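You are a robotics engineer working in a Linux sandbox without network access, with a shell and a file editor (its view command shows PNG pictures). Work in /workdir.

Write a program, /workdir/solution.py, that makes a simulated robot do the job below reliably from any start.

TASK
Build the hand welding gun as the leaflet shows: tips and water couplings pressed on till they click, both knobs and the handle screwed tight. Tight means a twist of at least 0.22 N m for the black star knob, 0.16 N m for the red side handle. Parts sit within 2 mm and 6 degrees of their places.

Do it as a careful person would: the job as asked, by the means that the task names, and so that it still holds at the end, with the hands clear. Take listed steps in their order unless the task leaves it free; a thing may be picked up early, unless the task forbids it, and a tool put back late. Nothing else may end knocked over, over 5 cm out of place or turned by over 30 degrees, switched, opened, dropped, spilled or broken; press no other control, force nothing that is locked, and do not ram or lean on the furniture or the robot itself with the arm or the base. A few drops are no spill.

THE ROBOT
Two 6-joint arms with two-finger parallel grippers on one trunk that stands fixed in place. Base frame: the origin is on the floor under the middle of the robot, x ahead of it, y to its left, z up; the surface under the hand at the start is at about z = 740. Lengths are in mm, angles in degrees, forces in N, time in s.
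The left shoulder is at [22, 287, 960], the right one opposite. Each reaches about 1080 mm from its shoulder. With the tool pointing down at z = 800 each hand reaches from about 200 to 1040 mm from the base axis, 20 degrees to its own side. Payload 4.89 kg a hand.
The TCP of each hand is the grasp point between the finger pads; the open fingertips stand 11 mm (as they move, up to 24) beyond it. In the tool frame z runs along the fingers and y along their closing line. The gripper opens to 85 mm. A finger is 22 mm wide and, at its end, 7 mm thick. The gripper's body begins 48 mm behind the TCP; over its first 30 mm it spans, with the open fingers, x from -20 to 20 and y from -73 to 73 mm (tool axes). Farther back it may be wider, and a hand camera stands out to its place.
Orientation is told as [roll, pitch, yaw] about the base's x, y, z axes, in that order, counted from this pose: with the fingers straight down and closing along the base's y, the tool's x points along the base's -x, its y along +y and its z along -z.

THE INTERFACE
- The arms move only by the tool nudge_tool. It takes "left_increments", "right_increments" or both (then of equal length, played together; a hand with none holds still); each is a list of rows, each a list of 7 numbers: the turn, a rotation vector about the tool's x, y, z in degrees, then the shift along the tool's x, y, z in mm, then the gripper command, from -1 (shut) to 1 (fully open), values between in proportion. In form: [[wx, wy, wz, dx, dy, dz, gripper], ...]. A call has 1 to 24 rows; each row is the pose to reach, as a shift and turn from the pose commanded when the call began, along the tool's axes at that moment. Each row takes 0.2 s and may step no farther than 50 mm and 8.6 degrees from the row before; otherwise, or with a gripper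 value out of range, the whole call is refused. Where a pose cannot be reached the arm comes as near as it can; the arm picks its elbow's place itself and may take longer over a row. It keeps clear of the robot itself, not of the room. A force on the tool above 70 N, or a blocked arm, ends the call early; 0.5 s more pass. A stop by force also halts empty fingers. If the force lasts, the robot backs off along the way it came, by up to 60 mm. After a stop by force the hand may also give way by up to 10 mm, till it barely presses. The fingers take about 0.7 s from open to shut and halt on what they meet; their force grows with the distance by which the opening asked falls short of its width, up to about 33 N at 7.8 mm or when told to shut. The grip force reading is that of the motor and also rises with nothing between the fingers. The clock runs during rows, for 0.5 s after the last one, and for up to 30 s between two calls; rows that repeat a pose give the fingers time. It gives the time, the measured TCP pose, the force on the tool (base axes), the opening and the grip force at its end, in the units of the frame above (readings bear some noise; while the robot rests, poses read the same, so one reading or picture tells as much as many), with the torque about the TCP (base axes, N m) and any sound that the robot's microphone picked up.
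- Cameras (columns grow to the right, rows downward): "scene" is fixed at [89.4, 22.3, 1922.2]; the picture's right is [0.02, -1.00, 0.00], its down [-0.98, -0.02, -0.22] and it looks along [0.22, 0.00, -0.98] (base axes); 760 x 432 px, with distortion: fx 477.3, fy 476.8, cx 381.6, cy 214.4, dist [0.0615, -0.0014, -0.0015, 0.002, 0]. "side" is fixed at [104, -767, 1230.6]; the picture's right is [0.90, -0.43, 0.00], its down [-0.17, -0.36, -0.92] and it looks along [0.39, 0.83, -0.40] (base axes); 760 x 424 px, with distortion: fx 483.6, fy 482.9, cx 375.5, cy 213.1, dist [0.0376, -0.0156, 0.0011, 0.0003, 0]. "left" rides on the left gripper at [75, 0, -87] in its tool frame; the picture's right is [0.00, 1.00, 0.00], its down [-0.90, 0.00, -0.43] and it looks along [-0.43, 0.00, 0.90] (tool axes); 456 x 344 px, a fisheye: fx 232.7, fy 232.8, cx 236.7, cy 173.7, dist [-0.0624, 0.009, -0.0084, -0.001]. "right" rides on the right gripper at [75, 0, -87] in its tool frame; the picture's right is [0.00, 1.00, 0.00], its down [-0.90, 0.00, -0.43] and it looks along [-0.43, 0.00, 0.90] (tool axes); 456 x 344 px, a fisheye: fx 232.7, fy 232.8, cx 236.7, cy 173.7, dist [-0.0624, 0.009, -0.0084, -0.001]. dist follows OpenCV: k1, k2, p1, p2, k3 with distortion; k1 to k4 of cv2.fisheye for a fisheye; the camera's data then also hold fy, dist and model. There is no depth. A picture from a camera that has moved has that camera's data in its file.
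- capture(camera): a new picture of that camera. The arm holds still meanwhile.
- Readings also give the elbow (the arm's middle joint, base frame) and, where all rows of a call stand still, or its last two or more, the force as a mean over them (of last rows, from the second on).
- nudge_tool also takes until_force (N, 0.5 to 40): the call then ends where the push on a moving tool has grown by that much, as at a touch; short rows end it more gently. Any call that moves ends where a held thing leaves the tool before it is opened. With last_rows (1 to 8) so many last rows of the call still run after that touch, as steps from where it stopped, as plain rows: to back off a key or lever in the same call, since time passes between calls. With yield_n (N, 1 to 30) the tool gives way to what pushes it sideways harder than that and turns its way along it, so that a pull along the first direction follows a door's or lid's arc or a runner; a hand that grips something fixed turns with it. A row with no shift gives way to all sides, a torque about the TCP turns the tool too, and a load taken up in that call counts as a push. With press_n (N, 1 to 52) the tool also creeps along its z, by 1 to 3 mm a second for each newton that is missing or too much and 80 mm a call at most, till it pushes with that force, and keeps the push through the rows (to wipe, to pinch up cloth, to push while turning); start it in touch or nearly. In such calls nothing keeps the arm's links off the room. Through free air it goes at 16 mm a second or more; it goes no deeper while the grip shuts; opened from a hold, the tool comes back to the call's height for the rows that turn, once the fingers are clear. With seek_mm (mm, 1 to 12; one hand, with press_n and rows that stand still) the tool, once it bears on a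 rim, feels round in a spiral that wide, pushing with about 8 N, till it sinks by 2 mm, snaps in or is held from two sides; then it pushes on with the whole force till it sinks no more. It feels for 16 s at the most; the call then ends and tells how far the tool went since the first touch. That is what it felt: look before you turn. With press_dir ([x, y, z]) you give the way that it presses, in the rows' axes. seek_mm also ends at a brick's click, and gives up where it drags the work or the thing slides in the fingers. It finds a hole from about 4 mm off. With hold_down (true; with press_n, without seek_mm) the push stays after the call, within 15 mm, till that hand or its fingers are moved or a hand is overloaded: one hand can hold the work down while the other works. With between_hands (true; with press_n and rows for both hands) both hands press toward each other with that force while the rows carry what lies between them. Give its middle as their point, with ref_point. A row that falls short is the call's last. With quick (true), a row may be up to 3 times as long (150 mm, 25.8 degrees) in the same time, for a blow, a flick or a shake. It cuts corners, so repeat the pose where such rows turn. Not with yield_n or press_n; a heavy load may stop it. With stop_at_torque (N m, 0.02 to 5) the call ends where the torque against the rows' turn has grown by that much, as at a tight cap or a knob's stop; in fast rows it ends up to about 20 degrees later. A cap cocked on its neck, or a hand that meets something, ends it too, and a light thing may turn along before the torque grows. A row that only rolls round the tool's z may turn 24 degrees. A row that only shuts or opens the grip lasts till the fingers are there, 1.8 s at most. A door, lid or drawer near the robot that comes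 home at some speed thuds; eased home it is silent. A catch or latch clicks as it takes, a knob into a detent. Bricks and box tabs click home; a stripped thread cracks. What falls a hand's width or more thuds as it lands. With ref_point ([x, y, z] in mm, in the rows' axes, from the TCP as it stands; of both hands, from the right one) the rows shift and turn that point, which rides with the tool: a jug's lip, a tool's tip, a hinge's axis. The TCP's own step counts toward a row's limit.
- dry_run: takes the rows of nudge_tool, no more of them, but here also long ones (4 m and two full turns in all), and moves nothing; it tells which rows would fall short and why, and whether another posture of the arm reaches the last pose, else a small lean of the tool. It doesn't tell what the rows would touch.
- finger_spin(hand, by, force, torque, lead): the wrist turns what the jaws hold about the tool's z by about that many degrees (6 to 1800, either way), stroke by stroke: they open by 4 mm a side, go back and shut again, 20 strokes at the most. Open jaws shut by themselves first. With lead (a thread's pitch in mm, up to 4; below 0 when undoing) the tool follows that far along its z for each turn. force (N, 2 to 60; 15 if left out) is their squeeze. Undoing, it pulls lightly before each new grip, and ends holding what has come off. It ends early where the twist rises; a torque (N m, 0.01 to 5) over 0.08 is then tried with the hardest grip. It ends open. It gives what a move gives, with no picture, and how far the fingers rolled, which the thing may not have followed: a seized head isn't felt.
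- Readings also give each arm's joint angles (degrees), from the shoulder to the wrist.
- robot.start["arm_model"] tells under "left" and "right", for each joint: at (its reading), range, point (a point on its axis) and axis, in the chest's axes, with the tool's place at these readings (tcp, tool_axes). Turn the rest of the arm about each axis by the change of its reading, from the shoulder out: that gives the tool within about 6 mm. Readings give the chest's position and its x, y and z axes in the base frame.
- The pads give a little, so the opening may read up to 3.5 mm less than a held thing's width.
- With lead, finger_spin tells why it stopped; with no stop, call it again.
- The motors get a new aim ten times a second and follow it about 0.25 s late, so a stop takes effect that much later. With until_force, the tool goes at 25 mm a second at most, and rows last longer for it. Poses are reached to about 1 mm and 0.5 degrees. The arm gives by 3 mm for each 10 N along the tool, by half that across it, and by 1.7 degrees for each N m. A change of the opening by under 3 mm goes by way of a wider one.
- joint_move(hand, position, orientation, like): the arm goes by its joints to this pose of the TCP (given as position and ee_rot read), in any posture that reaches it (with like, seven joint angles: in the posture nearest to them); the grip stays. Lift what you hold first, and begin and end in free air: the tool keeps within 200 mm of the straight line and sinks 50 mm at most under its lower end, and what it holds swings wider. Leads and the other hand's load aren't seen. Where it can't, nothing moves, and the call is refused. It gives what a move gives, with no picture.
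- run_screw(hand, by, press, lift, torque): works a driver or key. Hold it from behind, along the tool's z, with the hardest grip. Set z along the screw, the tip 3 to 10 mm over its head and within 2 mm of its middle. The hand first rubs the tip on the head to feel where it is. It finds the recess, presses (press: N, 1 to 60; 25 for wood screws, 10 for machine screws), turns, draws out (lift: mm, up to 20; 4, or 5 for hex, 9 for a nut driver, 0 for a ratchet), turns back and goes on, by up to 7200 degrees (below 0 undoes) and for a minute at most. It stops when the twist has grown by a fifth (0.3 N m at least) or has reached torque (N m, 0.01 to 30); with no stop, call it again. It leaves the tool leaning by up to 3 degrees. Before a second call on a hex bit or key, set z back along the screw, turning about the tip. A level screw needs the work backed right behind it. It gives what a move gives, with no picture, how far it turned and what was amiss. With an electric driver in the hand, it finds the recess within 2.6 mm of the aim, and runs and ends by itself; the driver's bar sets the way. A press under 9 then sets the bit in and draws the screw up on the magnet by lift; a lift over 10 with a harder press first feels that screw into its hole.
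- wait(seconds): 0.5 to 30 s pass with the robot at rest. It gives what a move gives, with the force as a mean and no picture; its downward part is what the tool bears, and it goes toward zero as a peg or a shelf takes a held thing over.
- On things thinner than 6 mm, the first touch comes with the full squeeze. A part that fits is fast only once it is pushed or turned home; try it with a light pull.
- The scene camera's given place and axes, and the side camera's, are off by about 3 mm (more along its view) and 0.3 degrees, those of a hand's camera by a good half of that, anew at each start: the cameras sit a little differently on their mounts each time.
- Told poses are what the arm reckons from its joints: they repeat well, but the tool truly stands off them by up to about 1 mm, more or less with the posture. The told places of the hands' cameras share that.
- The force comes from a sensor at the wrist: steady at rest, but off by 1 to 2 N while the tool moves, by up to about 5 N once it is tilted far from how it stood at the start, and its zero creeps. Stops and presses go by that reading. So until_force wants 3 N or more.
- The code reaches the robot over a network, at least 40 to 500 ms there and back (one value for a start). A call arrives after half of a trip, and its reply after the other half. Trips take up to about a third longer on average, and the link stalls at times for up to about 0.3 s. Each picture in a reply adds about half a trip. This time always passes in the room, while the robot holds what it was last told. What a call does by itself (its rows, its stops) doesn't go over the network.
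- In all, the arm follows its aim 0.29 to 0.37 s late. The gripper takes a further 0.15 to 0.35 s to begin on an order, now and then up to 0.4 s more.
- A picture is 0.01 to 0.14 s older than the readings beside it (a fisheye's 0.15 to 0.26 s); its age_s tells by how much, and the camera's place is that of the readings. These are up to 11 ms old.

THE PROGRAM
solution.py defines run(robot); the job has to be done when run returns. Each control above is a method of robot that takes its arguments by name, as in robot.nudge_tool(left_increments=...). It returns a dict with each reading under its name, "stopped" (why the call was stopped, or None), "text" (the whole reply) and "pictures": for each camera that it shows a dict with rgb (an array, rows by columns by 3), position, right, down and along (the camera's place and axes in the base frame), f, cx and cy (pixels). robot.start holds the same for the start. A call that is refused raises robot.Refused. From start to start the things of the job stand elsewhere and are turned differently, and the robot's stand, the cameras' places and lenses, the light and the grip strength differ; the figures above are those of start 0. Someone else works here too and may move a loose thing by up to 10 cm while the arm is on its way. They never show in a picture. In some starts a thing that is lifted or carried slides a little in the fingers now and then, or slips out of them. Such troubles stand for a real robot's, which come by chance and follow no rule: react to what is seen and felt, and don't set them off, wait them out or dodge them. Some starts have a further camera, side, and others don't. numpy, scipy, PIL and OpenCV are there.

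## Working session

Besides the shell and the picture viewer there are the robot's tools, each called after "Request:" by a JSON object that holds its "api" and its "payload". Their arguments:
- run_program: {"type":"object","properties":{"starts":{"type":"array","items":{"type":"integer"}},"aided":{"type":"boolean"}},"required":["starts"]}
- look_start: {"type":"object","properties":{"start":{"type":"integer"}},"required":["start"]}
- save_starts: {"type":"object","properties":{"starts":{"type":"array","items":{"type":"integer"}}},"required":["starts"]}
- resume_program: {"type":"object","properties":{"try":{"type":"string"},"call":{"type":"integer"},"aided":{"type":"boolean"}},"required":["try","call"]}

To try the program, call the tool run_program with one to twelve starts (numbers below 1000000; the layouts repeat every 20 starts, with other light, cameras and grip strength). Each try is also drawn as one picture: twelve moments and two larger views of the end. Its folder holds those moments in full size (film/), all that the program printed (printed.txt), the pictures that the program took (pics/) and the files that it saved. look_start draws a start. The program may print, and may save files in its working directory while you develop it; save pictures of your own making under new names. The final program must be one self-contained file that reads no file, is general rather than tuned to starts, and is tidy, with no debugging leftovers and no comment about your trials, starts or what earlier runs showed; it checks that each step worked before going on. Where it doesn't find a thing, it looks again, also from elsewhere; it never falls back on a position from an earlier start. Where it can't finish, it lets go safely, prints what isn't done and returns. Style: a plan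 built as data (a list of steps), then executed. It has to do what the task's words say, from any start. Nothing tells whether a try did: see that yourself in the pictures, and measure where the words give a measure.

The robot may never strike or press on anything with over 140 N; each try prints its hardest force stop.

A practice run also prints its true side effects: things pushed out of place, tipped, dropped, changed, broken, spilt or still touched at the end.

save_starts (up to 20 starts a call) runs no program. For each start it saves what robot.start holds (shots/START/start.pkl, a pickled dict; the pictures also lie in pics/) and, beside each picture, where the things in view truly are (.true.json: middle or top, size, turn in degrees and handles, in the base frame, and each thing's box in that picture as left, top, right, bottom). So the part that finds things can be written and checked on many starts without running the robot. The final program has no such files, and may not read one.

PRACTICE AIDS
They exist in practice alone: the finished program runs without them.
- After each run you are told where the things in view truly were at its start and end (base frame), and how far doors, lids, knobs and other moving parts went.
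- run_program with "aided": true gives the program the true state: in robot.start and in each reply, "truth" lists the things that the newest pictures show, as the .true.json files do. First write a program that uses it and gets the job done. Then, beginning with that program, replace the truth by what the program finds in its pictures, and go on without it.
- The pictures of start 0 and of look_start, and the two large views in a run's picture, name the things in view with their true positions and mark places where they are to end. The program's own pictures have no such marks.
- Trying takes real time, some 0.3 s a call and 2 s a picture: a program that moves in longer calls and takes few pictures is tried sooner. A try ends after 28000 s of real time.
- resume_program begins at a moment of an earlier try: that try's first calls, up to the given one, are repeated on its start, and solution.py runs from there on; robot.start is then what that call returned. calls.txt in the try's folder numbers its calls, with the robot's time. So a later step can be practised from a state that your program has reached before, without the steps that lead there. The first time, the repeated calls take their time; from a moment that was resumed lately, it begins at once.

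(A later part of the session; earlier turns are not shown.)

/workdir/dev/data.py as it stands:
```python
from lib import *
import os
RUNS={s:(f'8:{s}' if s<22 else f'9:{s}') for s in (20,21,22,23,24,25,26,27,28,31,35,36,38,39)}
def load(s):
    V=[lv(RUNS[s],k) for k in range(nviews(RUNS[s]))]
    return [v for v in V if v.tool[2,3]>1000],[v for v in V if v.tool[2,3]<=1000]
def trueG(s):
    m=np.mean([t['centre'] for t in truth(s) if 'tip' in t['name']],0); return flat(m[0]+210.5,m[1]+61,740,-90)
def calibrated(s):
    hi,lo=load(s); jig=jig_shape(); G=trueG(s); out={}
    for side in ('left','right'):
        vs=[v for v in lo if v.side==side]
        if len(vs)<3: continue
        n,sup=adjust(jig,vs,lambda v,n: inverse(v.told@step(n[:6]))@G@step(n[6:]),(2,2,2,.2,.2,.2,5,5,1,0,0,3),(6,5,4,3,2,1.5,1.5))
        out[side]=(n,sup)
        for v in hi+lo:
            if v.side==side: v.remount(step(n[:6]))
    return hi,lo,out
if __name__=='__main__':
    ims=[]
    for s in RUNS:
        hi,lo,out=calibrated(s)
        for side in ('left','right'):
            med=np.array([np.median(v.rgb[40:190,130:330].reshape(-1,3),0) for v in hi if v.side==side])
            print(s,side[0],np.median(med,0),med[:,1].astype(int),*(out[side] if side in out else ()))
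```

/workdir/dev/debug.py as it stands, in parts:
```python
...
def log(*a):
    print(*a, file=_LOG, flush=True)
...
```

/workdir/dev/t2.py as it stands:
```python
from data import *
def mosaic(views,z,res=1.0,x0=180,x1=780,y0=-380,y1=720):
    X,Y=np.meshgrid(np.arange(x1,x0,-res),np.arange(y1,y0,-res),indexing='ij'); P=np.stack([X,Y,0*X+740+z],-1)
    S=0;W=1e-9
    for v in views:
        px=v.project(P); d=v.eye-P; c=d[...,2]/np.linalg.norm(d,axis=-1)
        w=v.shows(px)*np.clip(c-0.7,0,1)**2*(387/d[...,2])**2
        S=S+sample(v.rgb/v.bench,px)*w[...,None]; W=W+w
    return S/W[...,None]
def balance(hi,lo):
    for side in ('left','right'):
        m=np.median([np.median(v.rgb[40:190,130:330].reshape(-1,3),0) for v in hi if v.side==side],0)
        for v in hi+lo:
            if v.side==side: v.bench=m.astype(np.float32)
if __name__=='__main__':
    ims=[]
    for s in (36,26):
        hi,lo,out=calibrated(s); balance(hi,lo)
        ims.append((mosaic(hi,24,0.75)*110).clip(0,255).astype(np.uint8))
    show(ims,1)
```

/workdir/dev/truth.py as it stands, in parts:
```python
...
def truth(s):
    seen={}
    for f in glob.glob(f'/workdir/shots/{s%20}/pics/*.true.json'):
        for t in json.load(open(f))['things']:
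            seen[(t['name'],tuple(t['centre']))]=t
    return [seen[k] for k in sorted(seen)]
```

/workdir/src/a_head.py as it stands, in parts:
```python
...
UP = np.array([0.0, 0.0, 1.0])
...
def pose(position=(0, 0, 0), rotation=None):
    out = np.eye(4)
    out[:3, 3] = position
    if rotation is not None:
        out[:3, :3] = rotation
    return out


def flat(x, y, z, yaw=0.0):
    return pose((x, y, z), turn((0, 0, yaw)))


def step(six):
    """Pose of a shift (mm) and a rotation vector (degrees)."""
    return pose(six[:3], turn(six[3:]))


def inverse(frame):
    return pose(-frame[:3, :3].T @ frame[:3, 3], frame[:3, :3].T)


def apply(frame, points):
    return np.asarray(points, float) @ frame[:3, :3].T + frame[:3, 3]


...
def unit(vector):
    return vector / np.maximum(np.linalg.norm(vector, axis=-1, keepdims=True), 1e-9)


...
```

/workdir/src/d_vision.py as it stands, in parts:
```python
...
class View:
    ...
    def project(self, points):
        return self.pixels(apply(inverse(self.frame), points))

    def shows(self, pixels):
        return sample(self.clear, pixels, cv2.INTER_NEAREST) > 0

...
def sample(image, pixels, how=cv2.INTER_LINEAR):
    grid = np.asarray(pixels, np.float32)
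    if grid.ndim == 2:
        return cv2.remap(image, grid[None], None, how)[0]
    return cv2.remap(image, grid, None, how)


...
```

View /workdir/t.png

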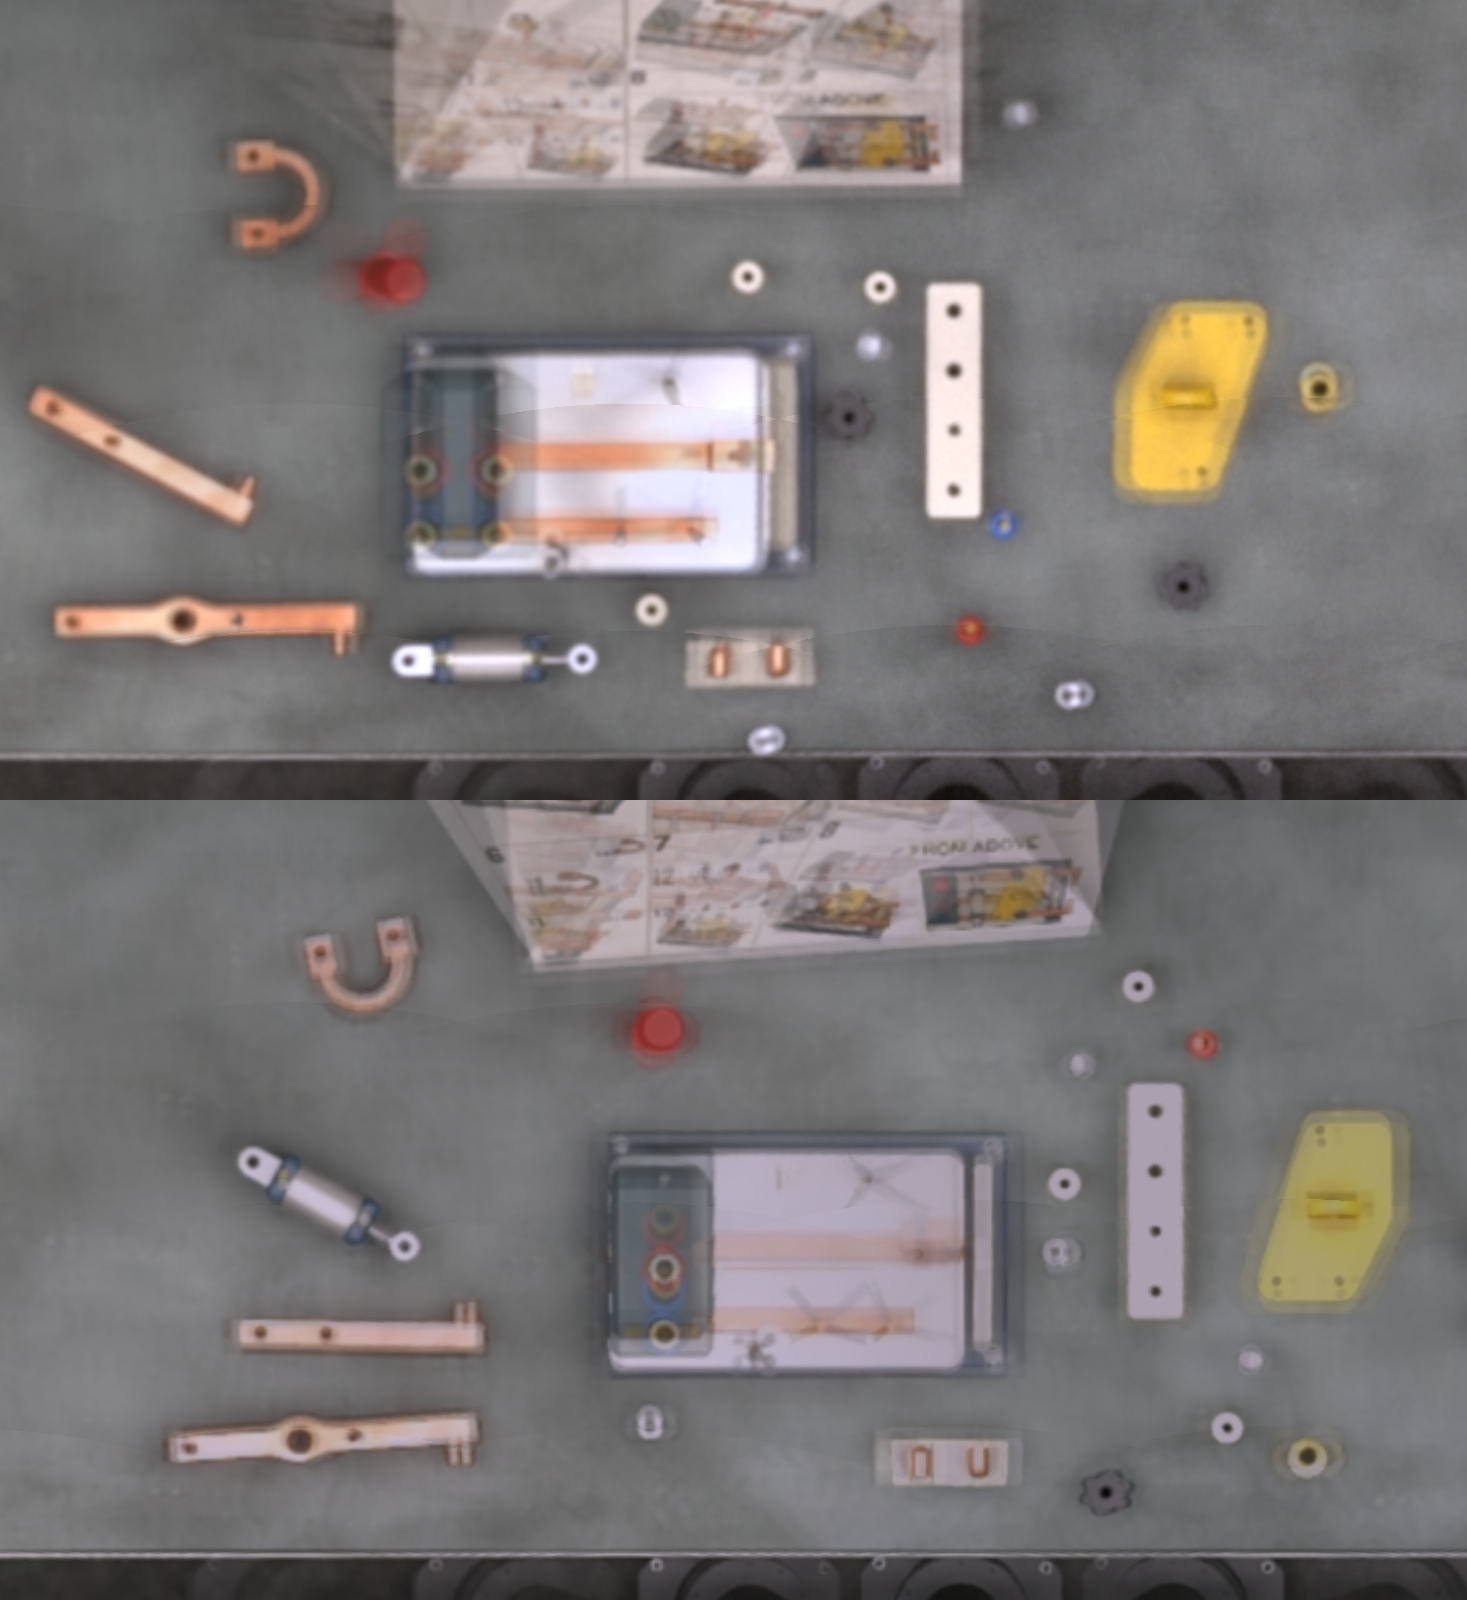

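```bash
cd /workdir && cat > src/b_shape.py <<'EOF'


# ------------------------------------------------------------------ solid models

def rectangle(x0, x1, y0, y1):
    return [(x0, y0), (x1, y0), (x1, y1), (x0, y1)]


def arc(x, y, radius, start=0.0, end=360.0, count=12):
    angles = np.radians(np.linspace(start, end, count, endpoint=end - start != 360))
    return [(x + radius * np.cos(a), y + radius * np.sin(a)) for a in angles]


def across(axis):
    """Two unit vectors square to an axis and to each other."""
    first = unit(np.cross(axis, (0, 1, 0) if abs(axis[1]) < 0.9 else (1, 0, 0)))
    return first, np.cross(axis, first)


Solid = namedtuple("Solid", "normals offsets corners colour")
Relief = namedtuple("Relief", "origin heights colours")


class Shape:
    """A rigid thing: the edges a camera sees, and convex solids that hide and collide."""

    def __init__(self, colour):
        self.colour = colour        # of the solids added next
        self.points, self.tangents = np.zeros((0, 3)), np.zeros((0, 3))
        self.rods = []              # cylinders, whose outline depends on the viewpoint
        self.solids, self.holes = [], []

    def _add(self, points, tangents):
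        self.points = np.vstack([self.points, points])
        self.tangents = np.vstack([self.tangents, tangents])

    def line(self, corners, z, spacing=3.0, frame=np.eye(4)):
        for a, b in zip(corners, corners[1:]):
            a, b = apply(frame, [(*a, z), (*b, z)])
            count = max(1, round(np.linalg.norm(b - a) / spacing))
            along = (np.arange(count)[:, None] + 0.5) / count
            self._add(a + along * (b - a), np.tile(unit(b - a), (count, 1)))

    def ring(self, centre, radius, axis=UP, count=24):
        u, v = across(np.asarray(axis, float))
        angles = np.arange(count)[:, None] * 2 * np.pi / count
        self._add(centre + radius * (np.cos(angles) * u + np.sin(angles) * v),
                  np.cos(angles) * v - np.sin(angles) * u)

    def solid(self, outline, z0, z1, frame=np.eye(4)):
        """A prism on a convex, anticlockwise outline."""
        outline = np.array(outline, float)
        sides = np.roll(outline, -1, 0) - outline
        normals = unit(np.c_[sides[:, 1], -sides[:, 0], np.zeros(len(sides))])
        offsets = np.r_[(normals[:, :2] * outline).sum(1), z1, -z0]
        normals = np.vstack([normals, UP, -UP]) @ frame[:3, :3].T
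        corners = apply(frame, [(x, y, z) for x, y in outline for z in (z0, z1)])
        self.solids.append(Solid(normals, offsets + normals @ frame[:3, 3], corners, self.colour))

    def block(self, x0, x1, y0, y1, z0, z1, rounded=1.0, spacing=3.0):
        self.solid(rectangle(x0, x1, y0, y1), z0, z1)
        for y in (y0, y1):
            self.line([(x0 + rounded, y), (x1 - rounded, y)], z1, spacing)
        for x in (x0, x1):
            self.line([(x, y0 + rounded), (x, y1 - rounded)], z1, spacing)

    def rod(self, start, end, radius, rims="", samples=4):
        """A cylinder; rims names the ends that show a circle: 's'tart, 'e'nd."""
        start, end = np.array(start, float), np.array(end, float)
        axis = unit(end - start)
        self.solid(arc(0, 0, radius), 0, np.linalg.norm(end - start),
                   pose(start, np.array([*across(axis), axis]).T))
        if samples:
            self.rods.append((start + axis, end - axis, radius, samples))
        for name, centre in (("s", start), ("e", end)):
            if name in rims:
                self.ring(centre, radius, axis)

    def post(self, x, y, radius, z0, z1, rims="", samples=4):
        self.rod((x, y, z0), (x, y, z1), radius, rims, samples)

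    def hole(self, x, y, radius, z0, z1):
        self.holes.append(((x, y, z1), radius))
        for z in (z0, z1):
            self.ring((x, y, z), radius, count=16)

    def edges(self, eye):
        """Edge points and their directions, as seen from eye."""
        points, tangents = [self.points], [self.tangents]
        for start, end, radius, samples in self.rods:
            axis = unit(end - start)
            out = eye - start - axis * ((eye - start) @ axis)
            near = min(1.0, radius / max(np.linalg.norm(out), 1e-6))
            for side in (1, -1):
                rim = near * unit(out) + side * np.sqrt(1 - near ** 2) * np.cross(axis, unit(out))
                points.append(np.linspace(start, end, samples) + radius * rim)
                tangents.append(np.tile(axis, (samples, 1)))
        return np.vstack(points), np.vstack(tangents)

    def hides(self, points, eye, margin=-0.6):
        """Which points lie behind a solid, each solid grown by margin."""
        hidden = np.zeros(len(points), bool)
        for solid in self.solids:
            rate = (eye - points) @ solid.normals.T
            rate[np.abs(rate) < 1e-9] = 1e-9
            t = (solid.offsets + margin - points @ solid.normals.T) / rate
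            hidden |= np.where(rate < 0, t, 0).max(1) < np.where(rate > 0, t, 1).min(1).clip(max=1)
        return hidden

    def distance(self, points):
        """About how far each point lies outside the shape."""
        return np.min([(points @ solid.normals.T - solid.offsets).max(1) for solid in self.solids], 0)

    def corners(self):
        return np.vstack([solid.corners for solid in self.solids])

    def relief(self, frame, cell=1.0, border=0):
        """The shape seen from straight above, on a grid: heights (-inf beside it) and colours."""
        corners = apply(frame, self.corners())[:, :2] / cell
        origin = np.floor(corners.min(0)).astype(int) - border
        size = np.ceil(corners.max(0)).astype(int) + border + 1 - origin
        heights, colours = np.full(size, -np.inf), np.full(size, "", object)
        for solid in self.solids:
            normals = solid.normals @ frame[:3, :3].T
            corners = apply(frame, solid.corners)[:, :2] / cell - origin
            (x0, y0), (x1, y1) = corners.min(0).astype(int), corners.max(0).astype(int) + 1
            places = cell * (np.stack(np.mgrid[x0:x1, y0:y1], -1) + origin)
            room = solid.offsets + normals @ frame[:3, 3] - places @ normals[:, :2].T
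            slope = np.where(np.abs(normals[:, 2]) < 1e-6, 1e-6, normals[:, 2])
            top, bottom = (room / slope)[..., slope > 0].min(-1), (room / slope)[..., slope < 0].max(-1)
            seen = (top >= bottom) & (top > heights[x0:x1, y0:y1])
            heights[x0:x1, y0:y1][seen] = top[seen]
            colours[x0:x1, y0:y1][seen] = solid.colour
        return Relief(origin, heights, colours)
EOF
cat > src/c_models.py <<'EOF'


# ------------------------------------------------------------------ the jig and the parts
# The gun's frame has its origin on the bench under the pivot pin, x toward the tips and
# y toward the long arm's side. Each part's frame has its origin on its underside.

PIVOT, STUD_PLAIN, STUD_THREADED = (0, 0), (-35, -110), (15, -110)
STUD_BUS, STUD_ARM = (41, -57), (41, 0)
POST, ARM_EYE = (-83, -130), (-83, 0)
SOCKET_BLUE, SOCKET_RED, STUD_HANDLE = (-157, -107), (-157, -67), (-157, -12)
STUB_X = 119.0                      # the stubs that take the tips
DECK = 36.0                         # height of the gun's base plate


def jig_shape():
    s = Shape("navy")
    s.solid(rectangle(-207, 100, -143, 35), 0, 13)
    s.colour = "steel"
    s.block(-192, 70.8, -141.8, 21.1, 25, DECK - 0.3, rounded=14, spacing=5)
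    s.post(*STUD_HANDLE, 3.6, 82, 93, samples=3)
    s.post(*POST, 9.75, DECK + 3, 57.8, "e")
    s.hole(*POST, 4.6, 50, 57.8)
    s.post(*PIVOT, 5.8, DECK, 48, samples=3)
    s.post(*PIVOT, 3.85, 54, 102.5, samples=10)
    s.post(*STUD_PLAIN, 3.85, 41, 86, samples=10)
    s.post(*STUD_PLAIN, 2.5, 86, 92, samples=0)
    s.post(*STUD_THREADED, 3.85, 41, 102.5, samples=10)
    s.post(*STUD_BUS, 3.85, 57, 75)
    s.post(*STUD_BUS, 2.5, 75, 80, samples=0)
    s.colour = "cream"
    s.block(78.8, 91, -125, 15, 13, 40, rounded=3, spacing=5)
    s.block(-71.2, -54.8, -8.2, 8.2, DECK, 41, rounded=2)
    s.colour = "copper"
    s.block(-124, 35.5, -119.8, -100.2, DECK, 40, rounded=2, spacing=5)
    s.block(-124, 27, -67.1, -46.9, DECK, 41, rounded=2, spacing=5)
    s.block(26.8, 68.7, -68.1, -45.9, DECK, 57, rounded=2)
    s.colour = "teal"
    s.solid(rectangle(-190, -124, -123, 13), DECK, 82)
    for socket, colour in ((SOCKET_BLUE, "blue"), (SOCKET_RED, "red")):
        s.colour = colour
        s.post(*socket, 13.85, 82, 82.7, "e", samples=0)
        s.colour = "brass"
        s.post(*socket, 8.8, 82, 92.6, "e", samples=0)
        s.hole(*socket, 5.4, 85, 92.6)
    return s


def leaflet_shape():
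    """A folded card; x runs from its front edge to the back."""
    s = Shape("cream")
    s.solid([(0, 0), (280, 0), (140, 268)], -252, 252, step((0, 0, 0, 90, 0, 0)))
    s.line([(0, 252), (0, -252)], 0, 10)
    s.line(rectangle(0, 302, -252, 252)[::-1] + [(0, 252)], 0, 10, step((0, 0, 0, 0, -62.4, 0)))
    return s


def rack_shape():
    s = Shape("cream")
    s.block(-88, 88, -20, 20, 0, 23, rounded=4)
    for x in (-67, -22, 22, 67):
        s.hole(x, 0, 5, 10, 23)
    return s


def tray_shape():
    s = Shape("cream")
    s.block(-17, 17, -44, 44, 0, 8, rounded=3)
    return s


def bush_shape():
    s = Shape("brass")
    s.post(0, 0, 14.9, 0, 5.3, "se", samples=0)
    s.post(0, 0, 8.85, 5.3, 21, "se")
    s.hole(0, 0, 7, 0, 21)
    return s


def long_arm_shape():
    s = Shape("copper")
    for k in (1, -1):
        s.line([(-93, k * 8.7), (-21.8, k * 8.7), (-5, k * 14.8)], 16)
        s.line([(5, k * 14.8), (21.8, k * 8.7), (128, k * 8.7)], 16)
    for x in (-93.8, 129.3):
        s.line([(x, -7.5), (x, 7.5)], 16)
    s.solid(rectangle(-93.8, 129.3, -8.7, 8.7), 0, 16)
    s.solid([(-22, -8.7), (0, -15.5), (22, -8.7), (22, 8.7), (0, 15.5), (-22, 8.7)], 0, 16)
    s.hole(*PIVOT, 9.8, 0, 16)
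    s.hole(*ARM_EYE, 4.75, 0, 16)
    s.rod((STUB_X, -9, 8), (STUB_X, -25, 8), 5.5, samples=0)
    s.colour = "steel"
    s.post(*STUD_ARM, 3.8, 16, 34)
    s.post(*STUD_ARM, 2.5, 34, 40, samples=0)
    return s


def short_arm_shape():
    s = Shape("copper")
    s.block(-65.8, 115.1, -8.7, 8.7, 0, 15.8, rounded=2)
    for x in (0, -50):
        s.hole(x, 0, 4.75, 0, 16)
    s.rod((STUB_X - 15, 9, 8), (STUB_X - 15, 25, 8), 5.5, samples=0)
    return s


def cylinder_shape():
    s = Shape("steel")
    s.post(65, 0, 10.2, 12, 22, "e", samples=0)
    lug = [(-47, 10.6), *arc(-65, 0, 10.6, 90, 270, 9), (-47, -10.6)]
    s.line(lug, 22)
    s.solid(lug, 12, 22)
    for x in (-65, 65):
        s.hole(x, 0, 4.4, 12, 22)
    s.rod((-33, 0, 17), (21, 0, 17), 15.2, samples=12)
    s.rod((36, 0, 17), (55, 0, 17), 3.6)
    for x in (-40, 28):
        s.colour = "navy"
        s.solid(rectangle(x - 7, x + 7, -17, 17), 0, 34)
        s.colour = "brass"
        s.post(x, 0, 4, 34, 39.3, "e", samples=0)
    return s


def pin_shape():
    s = Shape("steel")
    s.post(0, 0, 2.5, 0, 3, samples=0)
    s.post(0, 0, 3.85, 3, 22.5)
    s.post(0, 0, 8.8, 22.5, 36, "se")
    return s


def shunt_shape():
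    s = Shape("copper")
    for y in (-28.5, 28.5):
        s.block(-11.6, 15.9, y - 9.8, y + 9.8, 0, 14, rounded=1.5)
        s.hole(0, y, 4.7, 0, 14)
    for radius in (24, 32.1):
        s.line(arc(16, 0, radius, -80, 80, 25), 14)
    for a in range(-90, 90, 30):
        s.solid(arc(16, 0, 32.1, a, a + 30, 3) + arc(16, 0, 24, a + 30, a, 2), 0, 14)
    return s


def tube_shape(radius, height, colour):
    s = Shape(colour)
    s.post(0, 0, radius, 0, height, "se")
    s.hole(0, 0, 4.3, 0, height)
    return s


def plate_shape():
    s = Shape("yellow")
    rim = [*arc(0, 55, 15, 90, 162, 5), *arc(-35, -55, 15, 162, 270, 7), *arc(15, -55, 15, 270, 334, 5),
           *arc(41, -2, 15, 334, 360, 3), *arc(41, 55, 15, 0, 90, 6)]
    s.solid(rim, 0, 4.5)
    s.line(rim + rim[:1], 4.3, 4)
    for x, y in (PIVOT, STUD_PLAIN, STUD_THREADED):
        s.hole(x, y + 55, 4.4, 0, 4.3)
    s.solid([(-10, 4), (28, 4), *arc(9, 17.5, 19, 0, 180, 7)], -6, 6, step((0, 0, 0, 90, 0, 0)))
    return s


def knob_shape():
    s = Shape("black")
    s.post(0, 0, 9, 0, 6, samples=0)
    s.post(0, 0, 13, 6, 22, samples=0)
    s.hole(0, 0, 4.7, 0, 22)
    for a in range(0, 360, 60):
        x, y = 12.7 * np.cos(np.radians(a)), 12.7 * np.sin(np.radians(a))
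        s.post(x, y, 5.1, 6, 20.5, samples=0)
        s.line(arc(x, y, 5.1, a - 70, a + 70, 7), 20.5)
    return s


def tip_shape():
    """Axis z, from the mouth to the nose."""
    s = Shape("copper")
    s.post(0, 0, 7.9, 0, 17.5, "s", samples=8)
    s.post(0, 0, 5, 17.5, 22.5, samples=0)
    s.ring((0, 0, 22.6), 3.5, count=12)
    return s


def coupling_shape(colour):
    s = Shape(colour)
    s.post(0, 0, 9.35, 11, 28, "se", samples=6)
    s.colour = "brass"
    s.post(0, 0, 4.85, 0, 11)
    s.post(0, 0, 4, 28, 41)
    s.ring((0, 0, 41), 3.5, count=16)
    return s


def handle_shape():
    s = Shape("red")
    s.post(0, 0, 18.8, 0, 6, "se", samples=0)
    s.post(0, 0, 14.3, 6, 82.2, "e", samples=14)
    s.post(0, 0, 11.4, 82.2, 85.3, "e", samples=0)
    return s


def reach_of_fingers(opening):
    """How far the fingertips stand beyond the TCP."""
    return np.sqrt(57.5 ** 2 - (opening / 2 - 5.7) ** 2) - 33.2


def gripper_boxes(opening):
    """The hand as boxes (x0, x1, y0, y1, z0, z1) in the tool's frame; fingers first, camera last."""
    tip, inner = reach_of_fingers(opening), opening / 2
    finger = [(11, inner, inner + 7.5, tip - 20, tip),
              (11, inner, inner + 13, tip - 38, tip - 20),
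              (14, inner + 2, inner + 31, tip - 58, tip - 38),
              (20, min(inner + 2, 12), max(inner + 31, 62), -80, tip - 48)]
    boxes = [(-x, x, *sorted((k * y0, k * y1)), z0, z1) for x, y0, y1, z0, z1 in finger for k in (1, -1)]
    return boxes + [(-30, 30, -40, 40, -90, -62), (-42, 42, -42, 42, -200, -80), (40, 95, -20, 20, -115, -70)]
EOF
sed -i '1a from collections import namedtuple' src/a_head.py
cat > dev/t3.py <<'EOF'
from data import *
from t2 import balance
SH={'flanged bush':bush_shape(),'long copper arm':long_arm_shape(),'short copper arm':short_arm_shape(),'air cylinder':cylinder_shape(),'clevis pin':pin_shape(),'copper shunt':shunt_shape(),'steel collar':tube_shape(9.9,11.8,'steel'),'nylon spacer':tube_shape(10.9,26,'cream'),'yellow side plate':plate_shape(),'black star knob':knob_shape()}
def tpose(t):
    sh=SH[t['name']]; yaw=t['yaw']+(90 if 'cylinder' in t['name'] else 0); c=sh.corners(); m=(c.min(0)+c.max(0))/2; m[2]=0
    return flat(*t['centre'][:2],740,yaw)@pose(-m)
if __name__=='__main__':
  S={}
  for s in RUNS:
    if s==35: continue
    hi,lo,out=calibrated(s); balance(hi,lo)
    items=[(t['name'],SH[t['name']],tpose(t)) for t in truth(s) if t['name'] in SH]+[('jig',jig_shape(),trueG(s))]
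    for name,sh,P in items:
        r=sh.relief(P,1.0,2)
        for c in set(r.colours.ravel())-{''}:
            m=ndimage.binary_erosion(r.colours==c,iterations=2 if name!='jig' or c not in('red','blue') else 1)
            ij=np.argwhere(m); pts=np.c_[ij+r.origin,r.heights[m]]
            for h,rad in sh.holes: pts=pts[np.linalg.norm(pts[:,:2]-apply(P,h)[:2],axis=1)>rad+1.5]
            if len(pts)==0: continue
            pts=pts[np.random.permutation(len(pts))[:60]]
            for v in hi+lo:
                px=v.project(pts); ok=v.shows(px)&(unit(v.eye-pts)[:,2]>0.78)&~sh.hides(apply(inverse(P),pts),apply(inverse(P),v.eye))
                if ok.any():
                    rgb=sample(v.rgb,px[ok]); S.setdefault((c,name),[]).append((rgb/v.bench)[rgb.max(1)<245])
    G=trueG(s); pts=np.c_[G[0,3]+np.random.uniform(-260,120,400),G[1,3]+np.random.uniform(-500,500,400),np.full(400,740.)]
    for v in hi+lo:
        px=v.project(pts); ok=v.shows(px)&(unit(v.eye-pts)[:,2]>0.78)&(np.abs(pts[:,1]-G[1,3]-55)>220)
        if ok.any(): S.setdefault(('bench',''),[]).append(sample(v.rgb,px[ok])/v.bench)
  for k in sorted(S):
    a=np.vstack(S[k]); a=a[np.argsort(a.sum(1))]; n=len(a)
    print(k,n,*[np.median(a[int(n*q):int(n*(q+.04))+1],0) for q in (.03,.25,.5,.75,.95)])
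    if k[0]=='bench':
        l=np.log(a); print(np.percentile(l[:,0]-l[:,1],[5,16,50,84,95]),np.percentile(l[:,2]-l[:,1],[5,16,50,84,95]),np.percentile(l[:,1],[5,16,50,84,95]))
EOF
python3 dev/t3.py
```

```text
('bench', '') 15592 [0.81 0.79 0.79] [0.97 0.97 0.98] [1.06 1.06 1.07] [1.19 1.19 1.21] [2.11 1.89 1.83]
[-0.02 -0.01  0.    0.07  0.23] [-0.55 -0.02  0.01  0.03  0.04] [-0.24 -0.09  0.05  0.23  0.58]
('black', 'black star knob') 3723 [0.56 0.52 0.55] [0.67 0.63 0.67] [0.76 0.72 0.76] [0.88 0.83 0.89] [1.05 0.98 1.05]
('blue', 'jig') 4720 [0.5  0.63 1.03] [0.64 0.83 1.35] [0.77 0.93 1.44] [0.9  1.05 1.57] [1.82 1.72 1.59]
('brass', 'air cylinder') 1347 [1.17 0.98 0.65] [1.4  1.2  0.85] [1.63 1.43 1.11] [2.02 1.8  1.39] [2.36 2.19 1.89]
('brass', 'flanged bush') 2650 [1.06 0.84 0.43] [1.32 1.06 0.6 ] [1.56 1.26 0.75] [1.91 1.62 1.06] [2.27 2.04 1.68]
('brass', 'jig') 80 [1.14 0.92 0.53] [1.35 1.19 0.85] [1.72 1.46 0.96] [1.78 1.65 1.37] [1.96 1.85 1.76]
('copper', 'copper shunt') 3476 [1.12 0.7  0.54] [1.29 0.83 0.65] [1.66 1.08 0.85] [2.05 1.42 1.16] [2.36 1.85 1.62]
('copper', 'jig') 7369 [1.12 0.67 0.51] [1.5  0.92 0.7 ] [1.78 1.12 0.87] [2.15 1.41 1.12] [2.41 1.97 1.8 ]
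('copper', 'long copper arm') 2066 [1.35 0.83 0.64] [1.77 1.15 0.91] [2.04 1.33 1.06] [2.25 1.53 1.25] [2.38 2.   1.79]
('copper', 'short copper arm') 2251 [1.4  0.89 0.67] [1.68 1.06 0.81] [1.91 1.22 0.95] [2.2  1.5  1.22] [2.45 1.95 1.69]
('cream', 'jig') 7104 [1.4  1.27 1.23] [1.76 1.62 1.57] [1.94 1.78 1.74] [2.12 1.94 1.9 ] [2.29 2.11 2.07]
('cream', 'nylon spacer') 8416 [1.69 1.56 1.53] [1.94 1.79 1.76] [2.07 1.9  1.87] [2.19 2.02 2.01] [2.32 2.17 2.15]
('navy', 'air cylinder') 4258 [0.56 0.64 0.78] [0.71 0.78 0.94] [0.8  0.87 1.05] [0.92 0.97 1.15] [1.36 1.3  1.37]
('navy', 'jig') 4728 [0.48 0.52 0.61] [0.67 0.68 0.77] [0.77 0.78 0.88] [0.9  0.91 0.99] [1.52 1.44 1.52]
('red', 'jig') 5498 [1.16 0.46 0.4 ] [1.42 0.57 0.53] [1.54 0.67 0.64] [1.65 0.8  0.77] [1.86 1.41 1.08]
('steel', 'air cylinder') 3603 [1.   0.96 0.97] [1.26 1.19 1.22] [1.51 1.42 1.47] [1.8  1.7  1.78] [2.27 2.14 2.25]
('steel', 'clevis pin') 5466 [1.23 1.17 1.21] [1.45 1.38 1.44] [1.61 1.52 1.6 ] [1.95 1.85 1.99] [2.31 2.18 2.42]
('steel', 'jig') 6885 [1.06 0.99 1.01] [1.44 1.35 1.4 ] [1.69 1.59 1.66] [1.99 1.87 1.97] [2.38 2.24 2.46]
('steel', 'long copper arm') 472 [0.96 0.87 0.87] [1.42 1.18 1.12] [1.59 1.38 1.36] [1.78 1.55 1.55] [2.23 1.85 1.83]
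('steel', 'steel collar') 7049 [1.18 1.13 1.19] [1.54 1.45 1.54] [1.78 1.67 1.8 ] [1.99 1.87 2.02] [2.25 2.15 2.43]
('teal', 'jig') 6092 [0.63 0.71 0.75] [0.77 0.85 0.91] [0.87 0.94 1.01] [0.98 1.03 1.11] [1.13 1.17 1.26]
('yellow', 'yellow side plate') 2262 [1.72 1.34 0.53] [1.98 1.57 0.63] [2.1  1.66 0.68] [2.21 1.76 0.73] [2.34 1.89 0.9 ]/workdir/dev/t3.py:33: RuntimeWarning: divide by zero encountered in log
  l=np.log(a); print(np.percentile(l[:,0]-l[:,1],[5,16,50,84,95]),np.percentile(l[:,2]-l[:,1],[5,16,50,84,95]),np.percentile(l[:,1],[5,16,50,84,95]))
```

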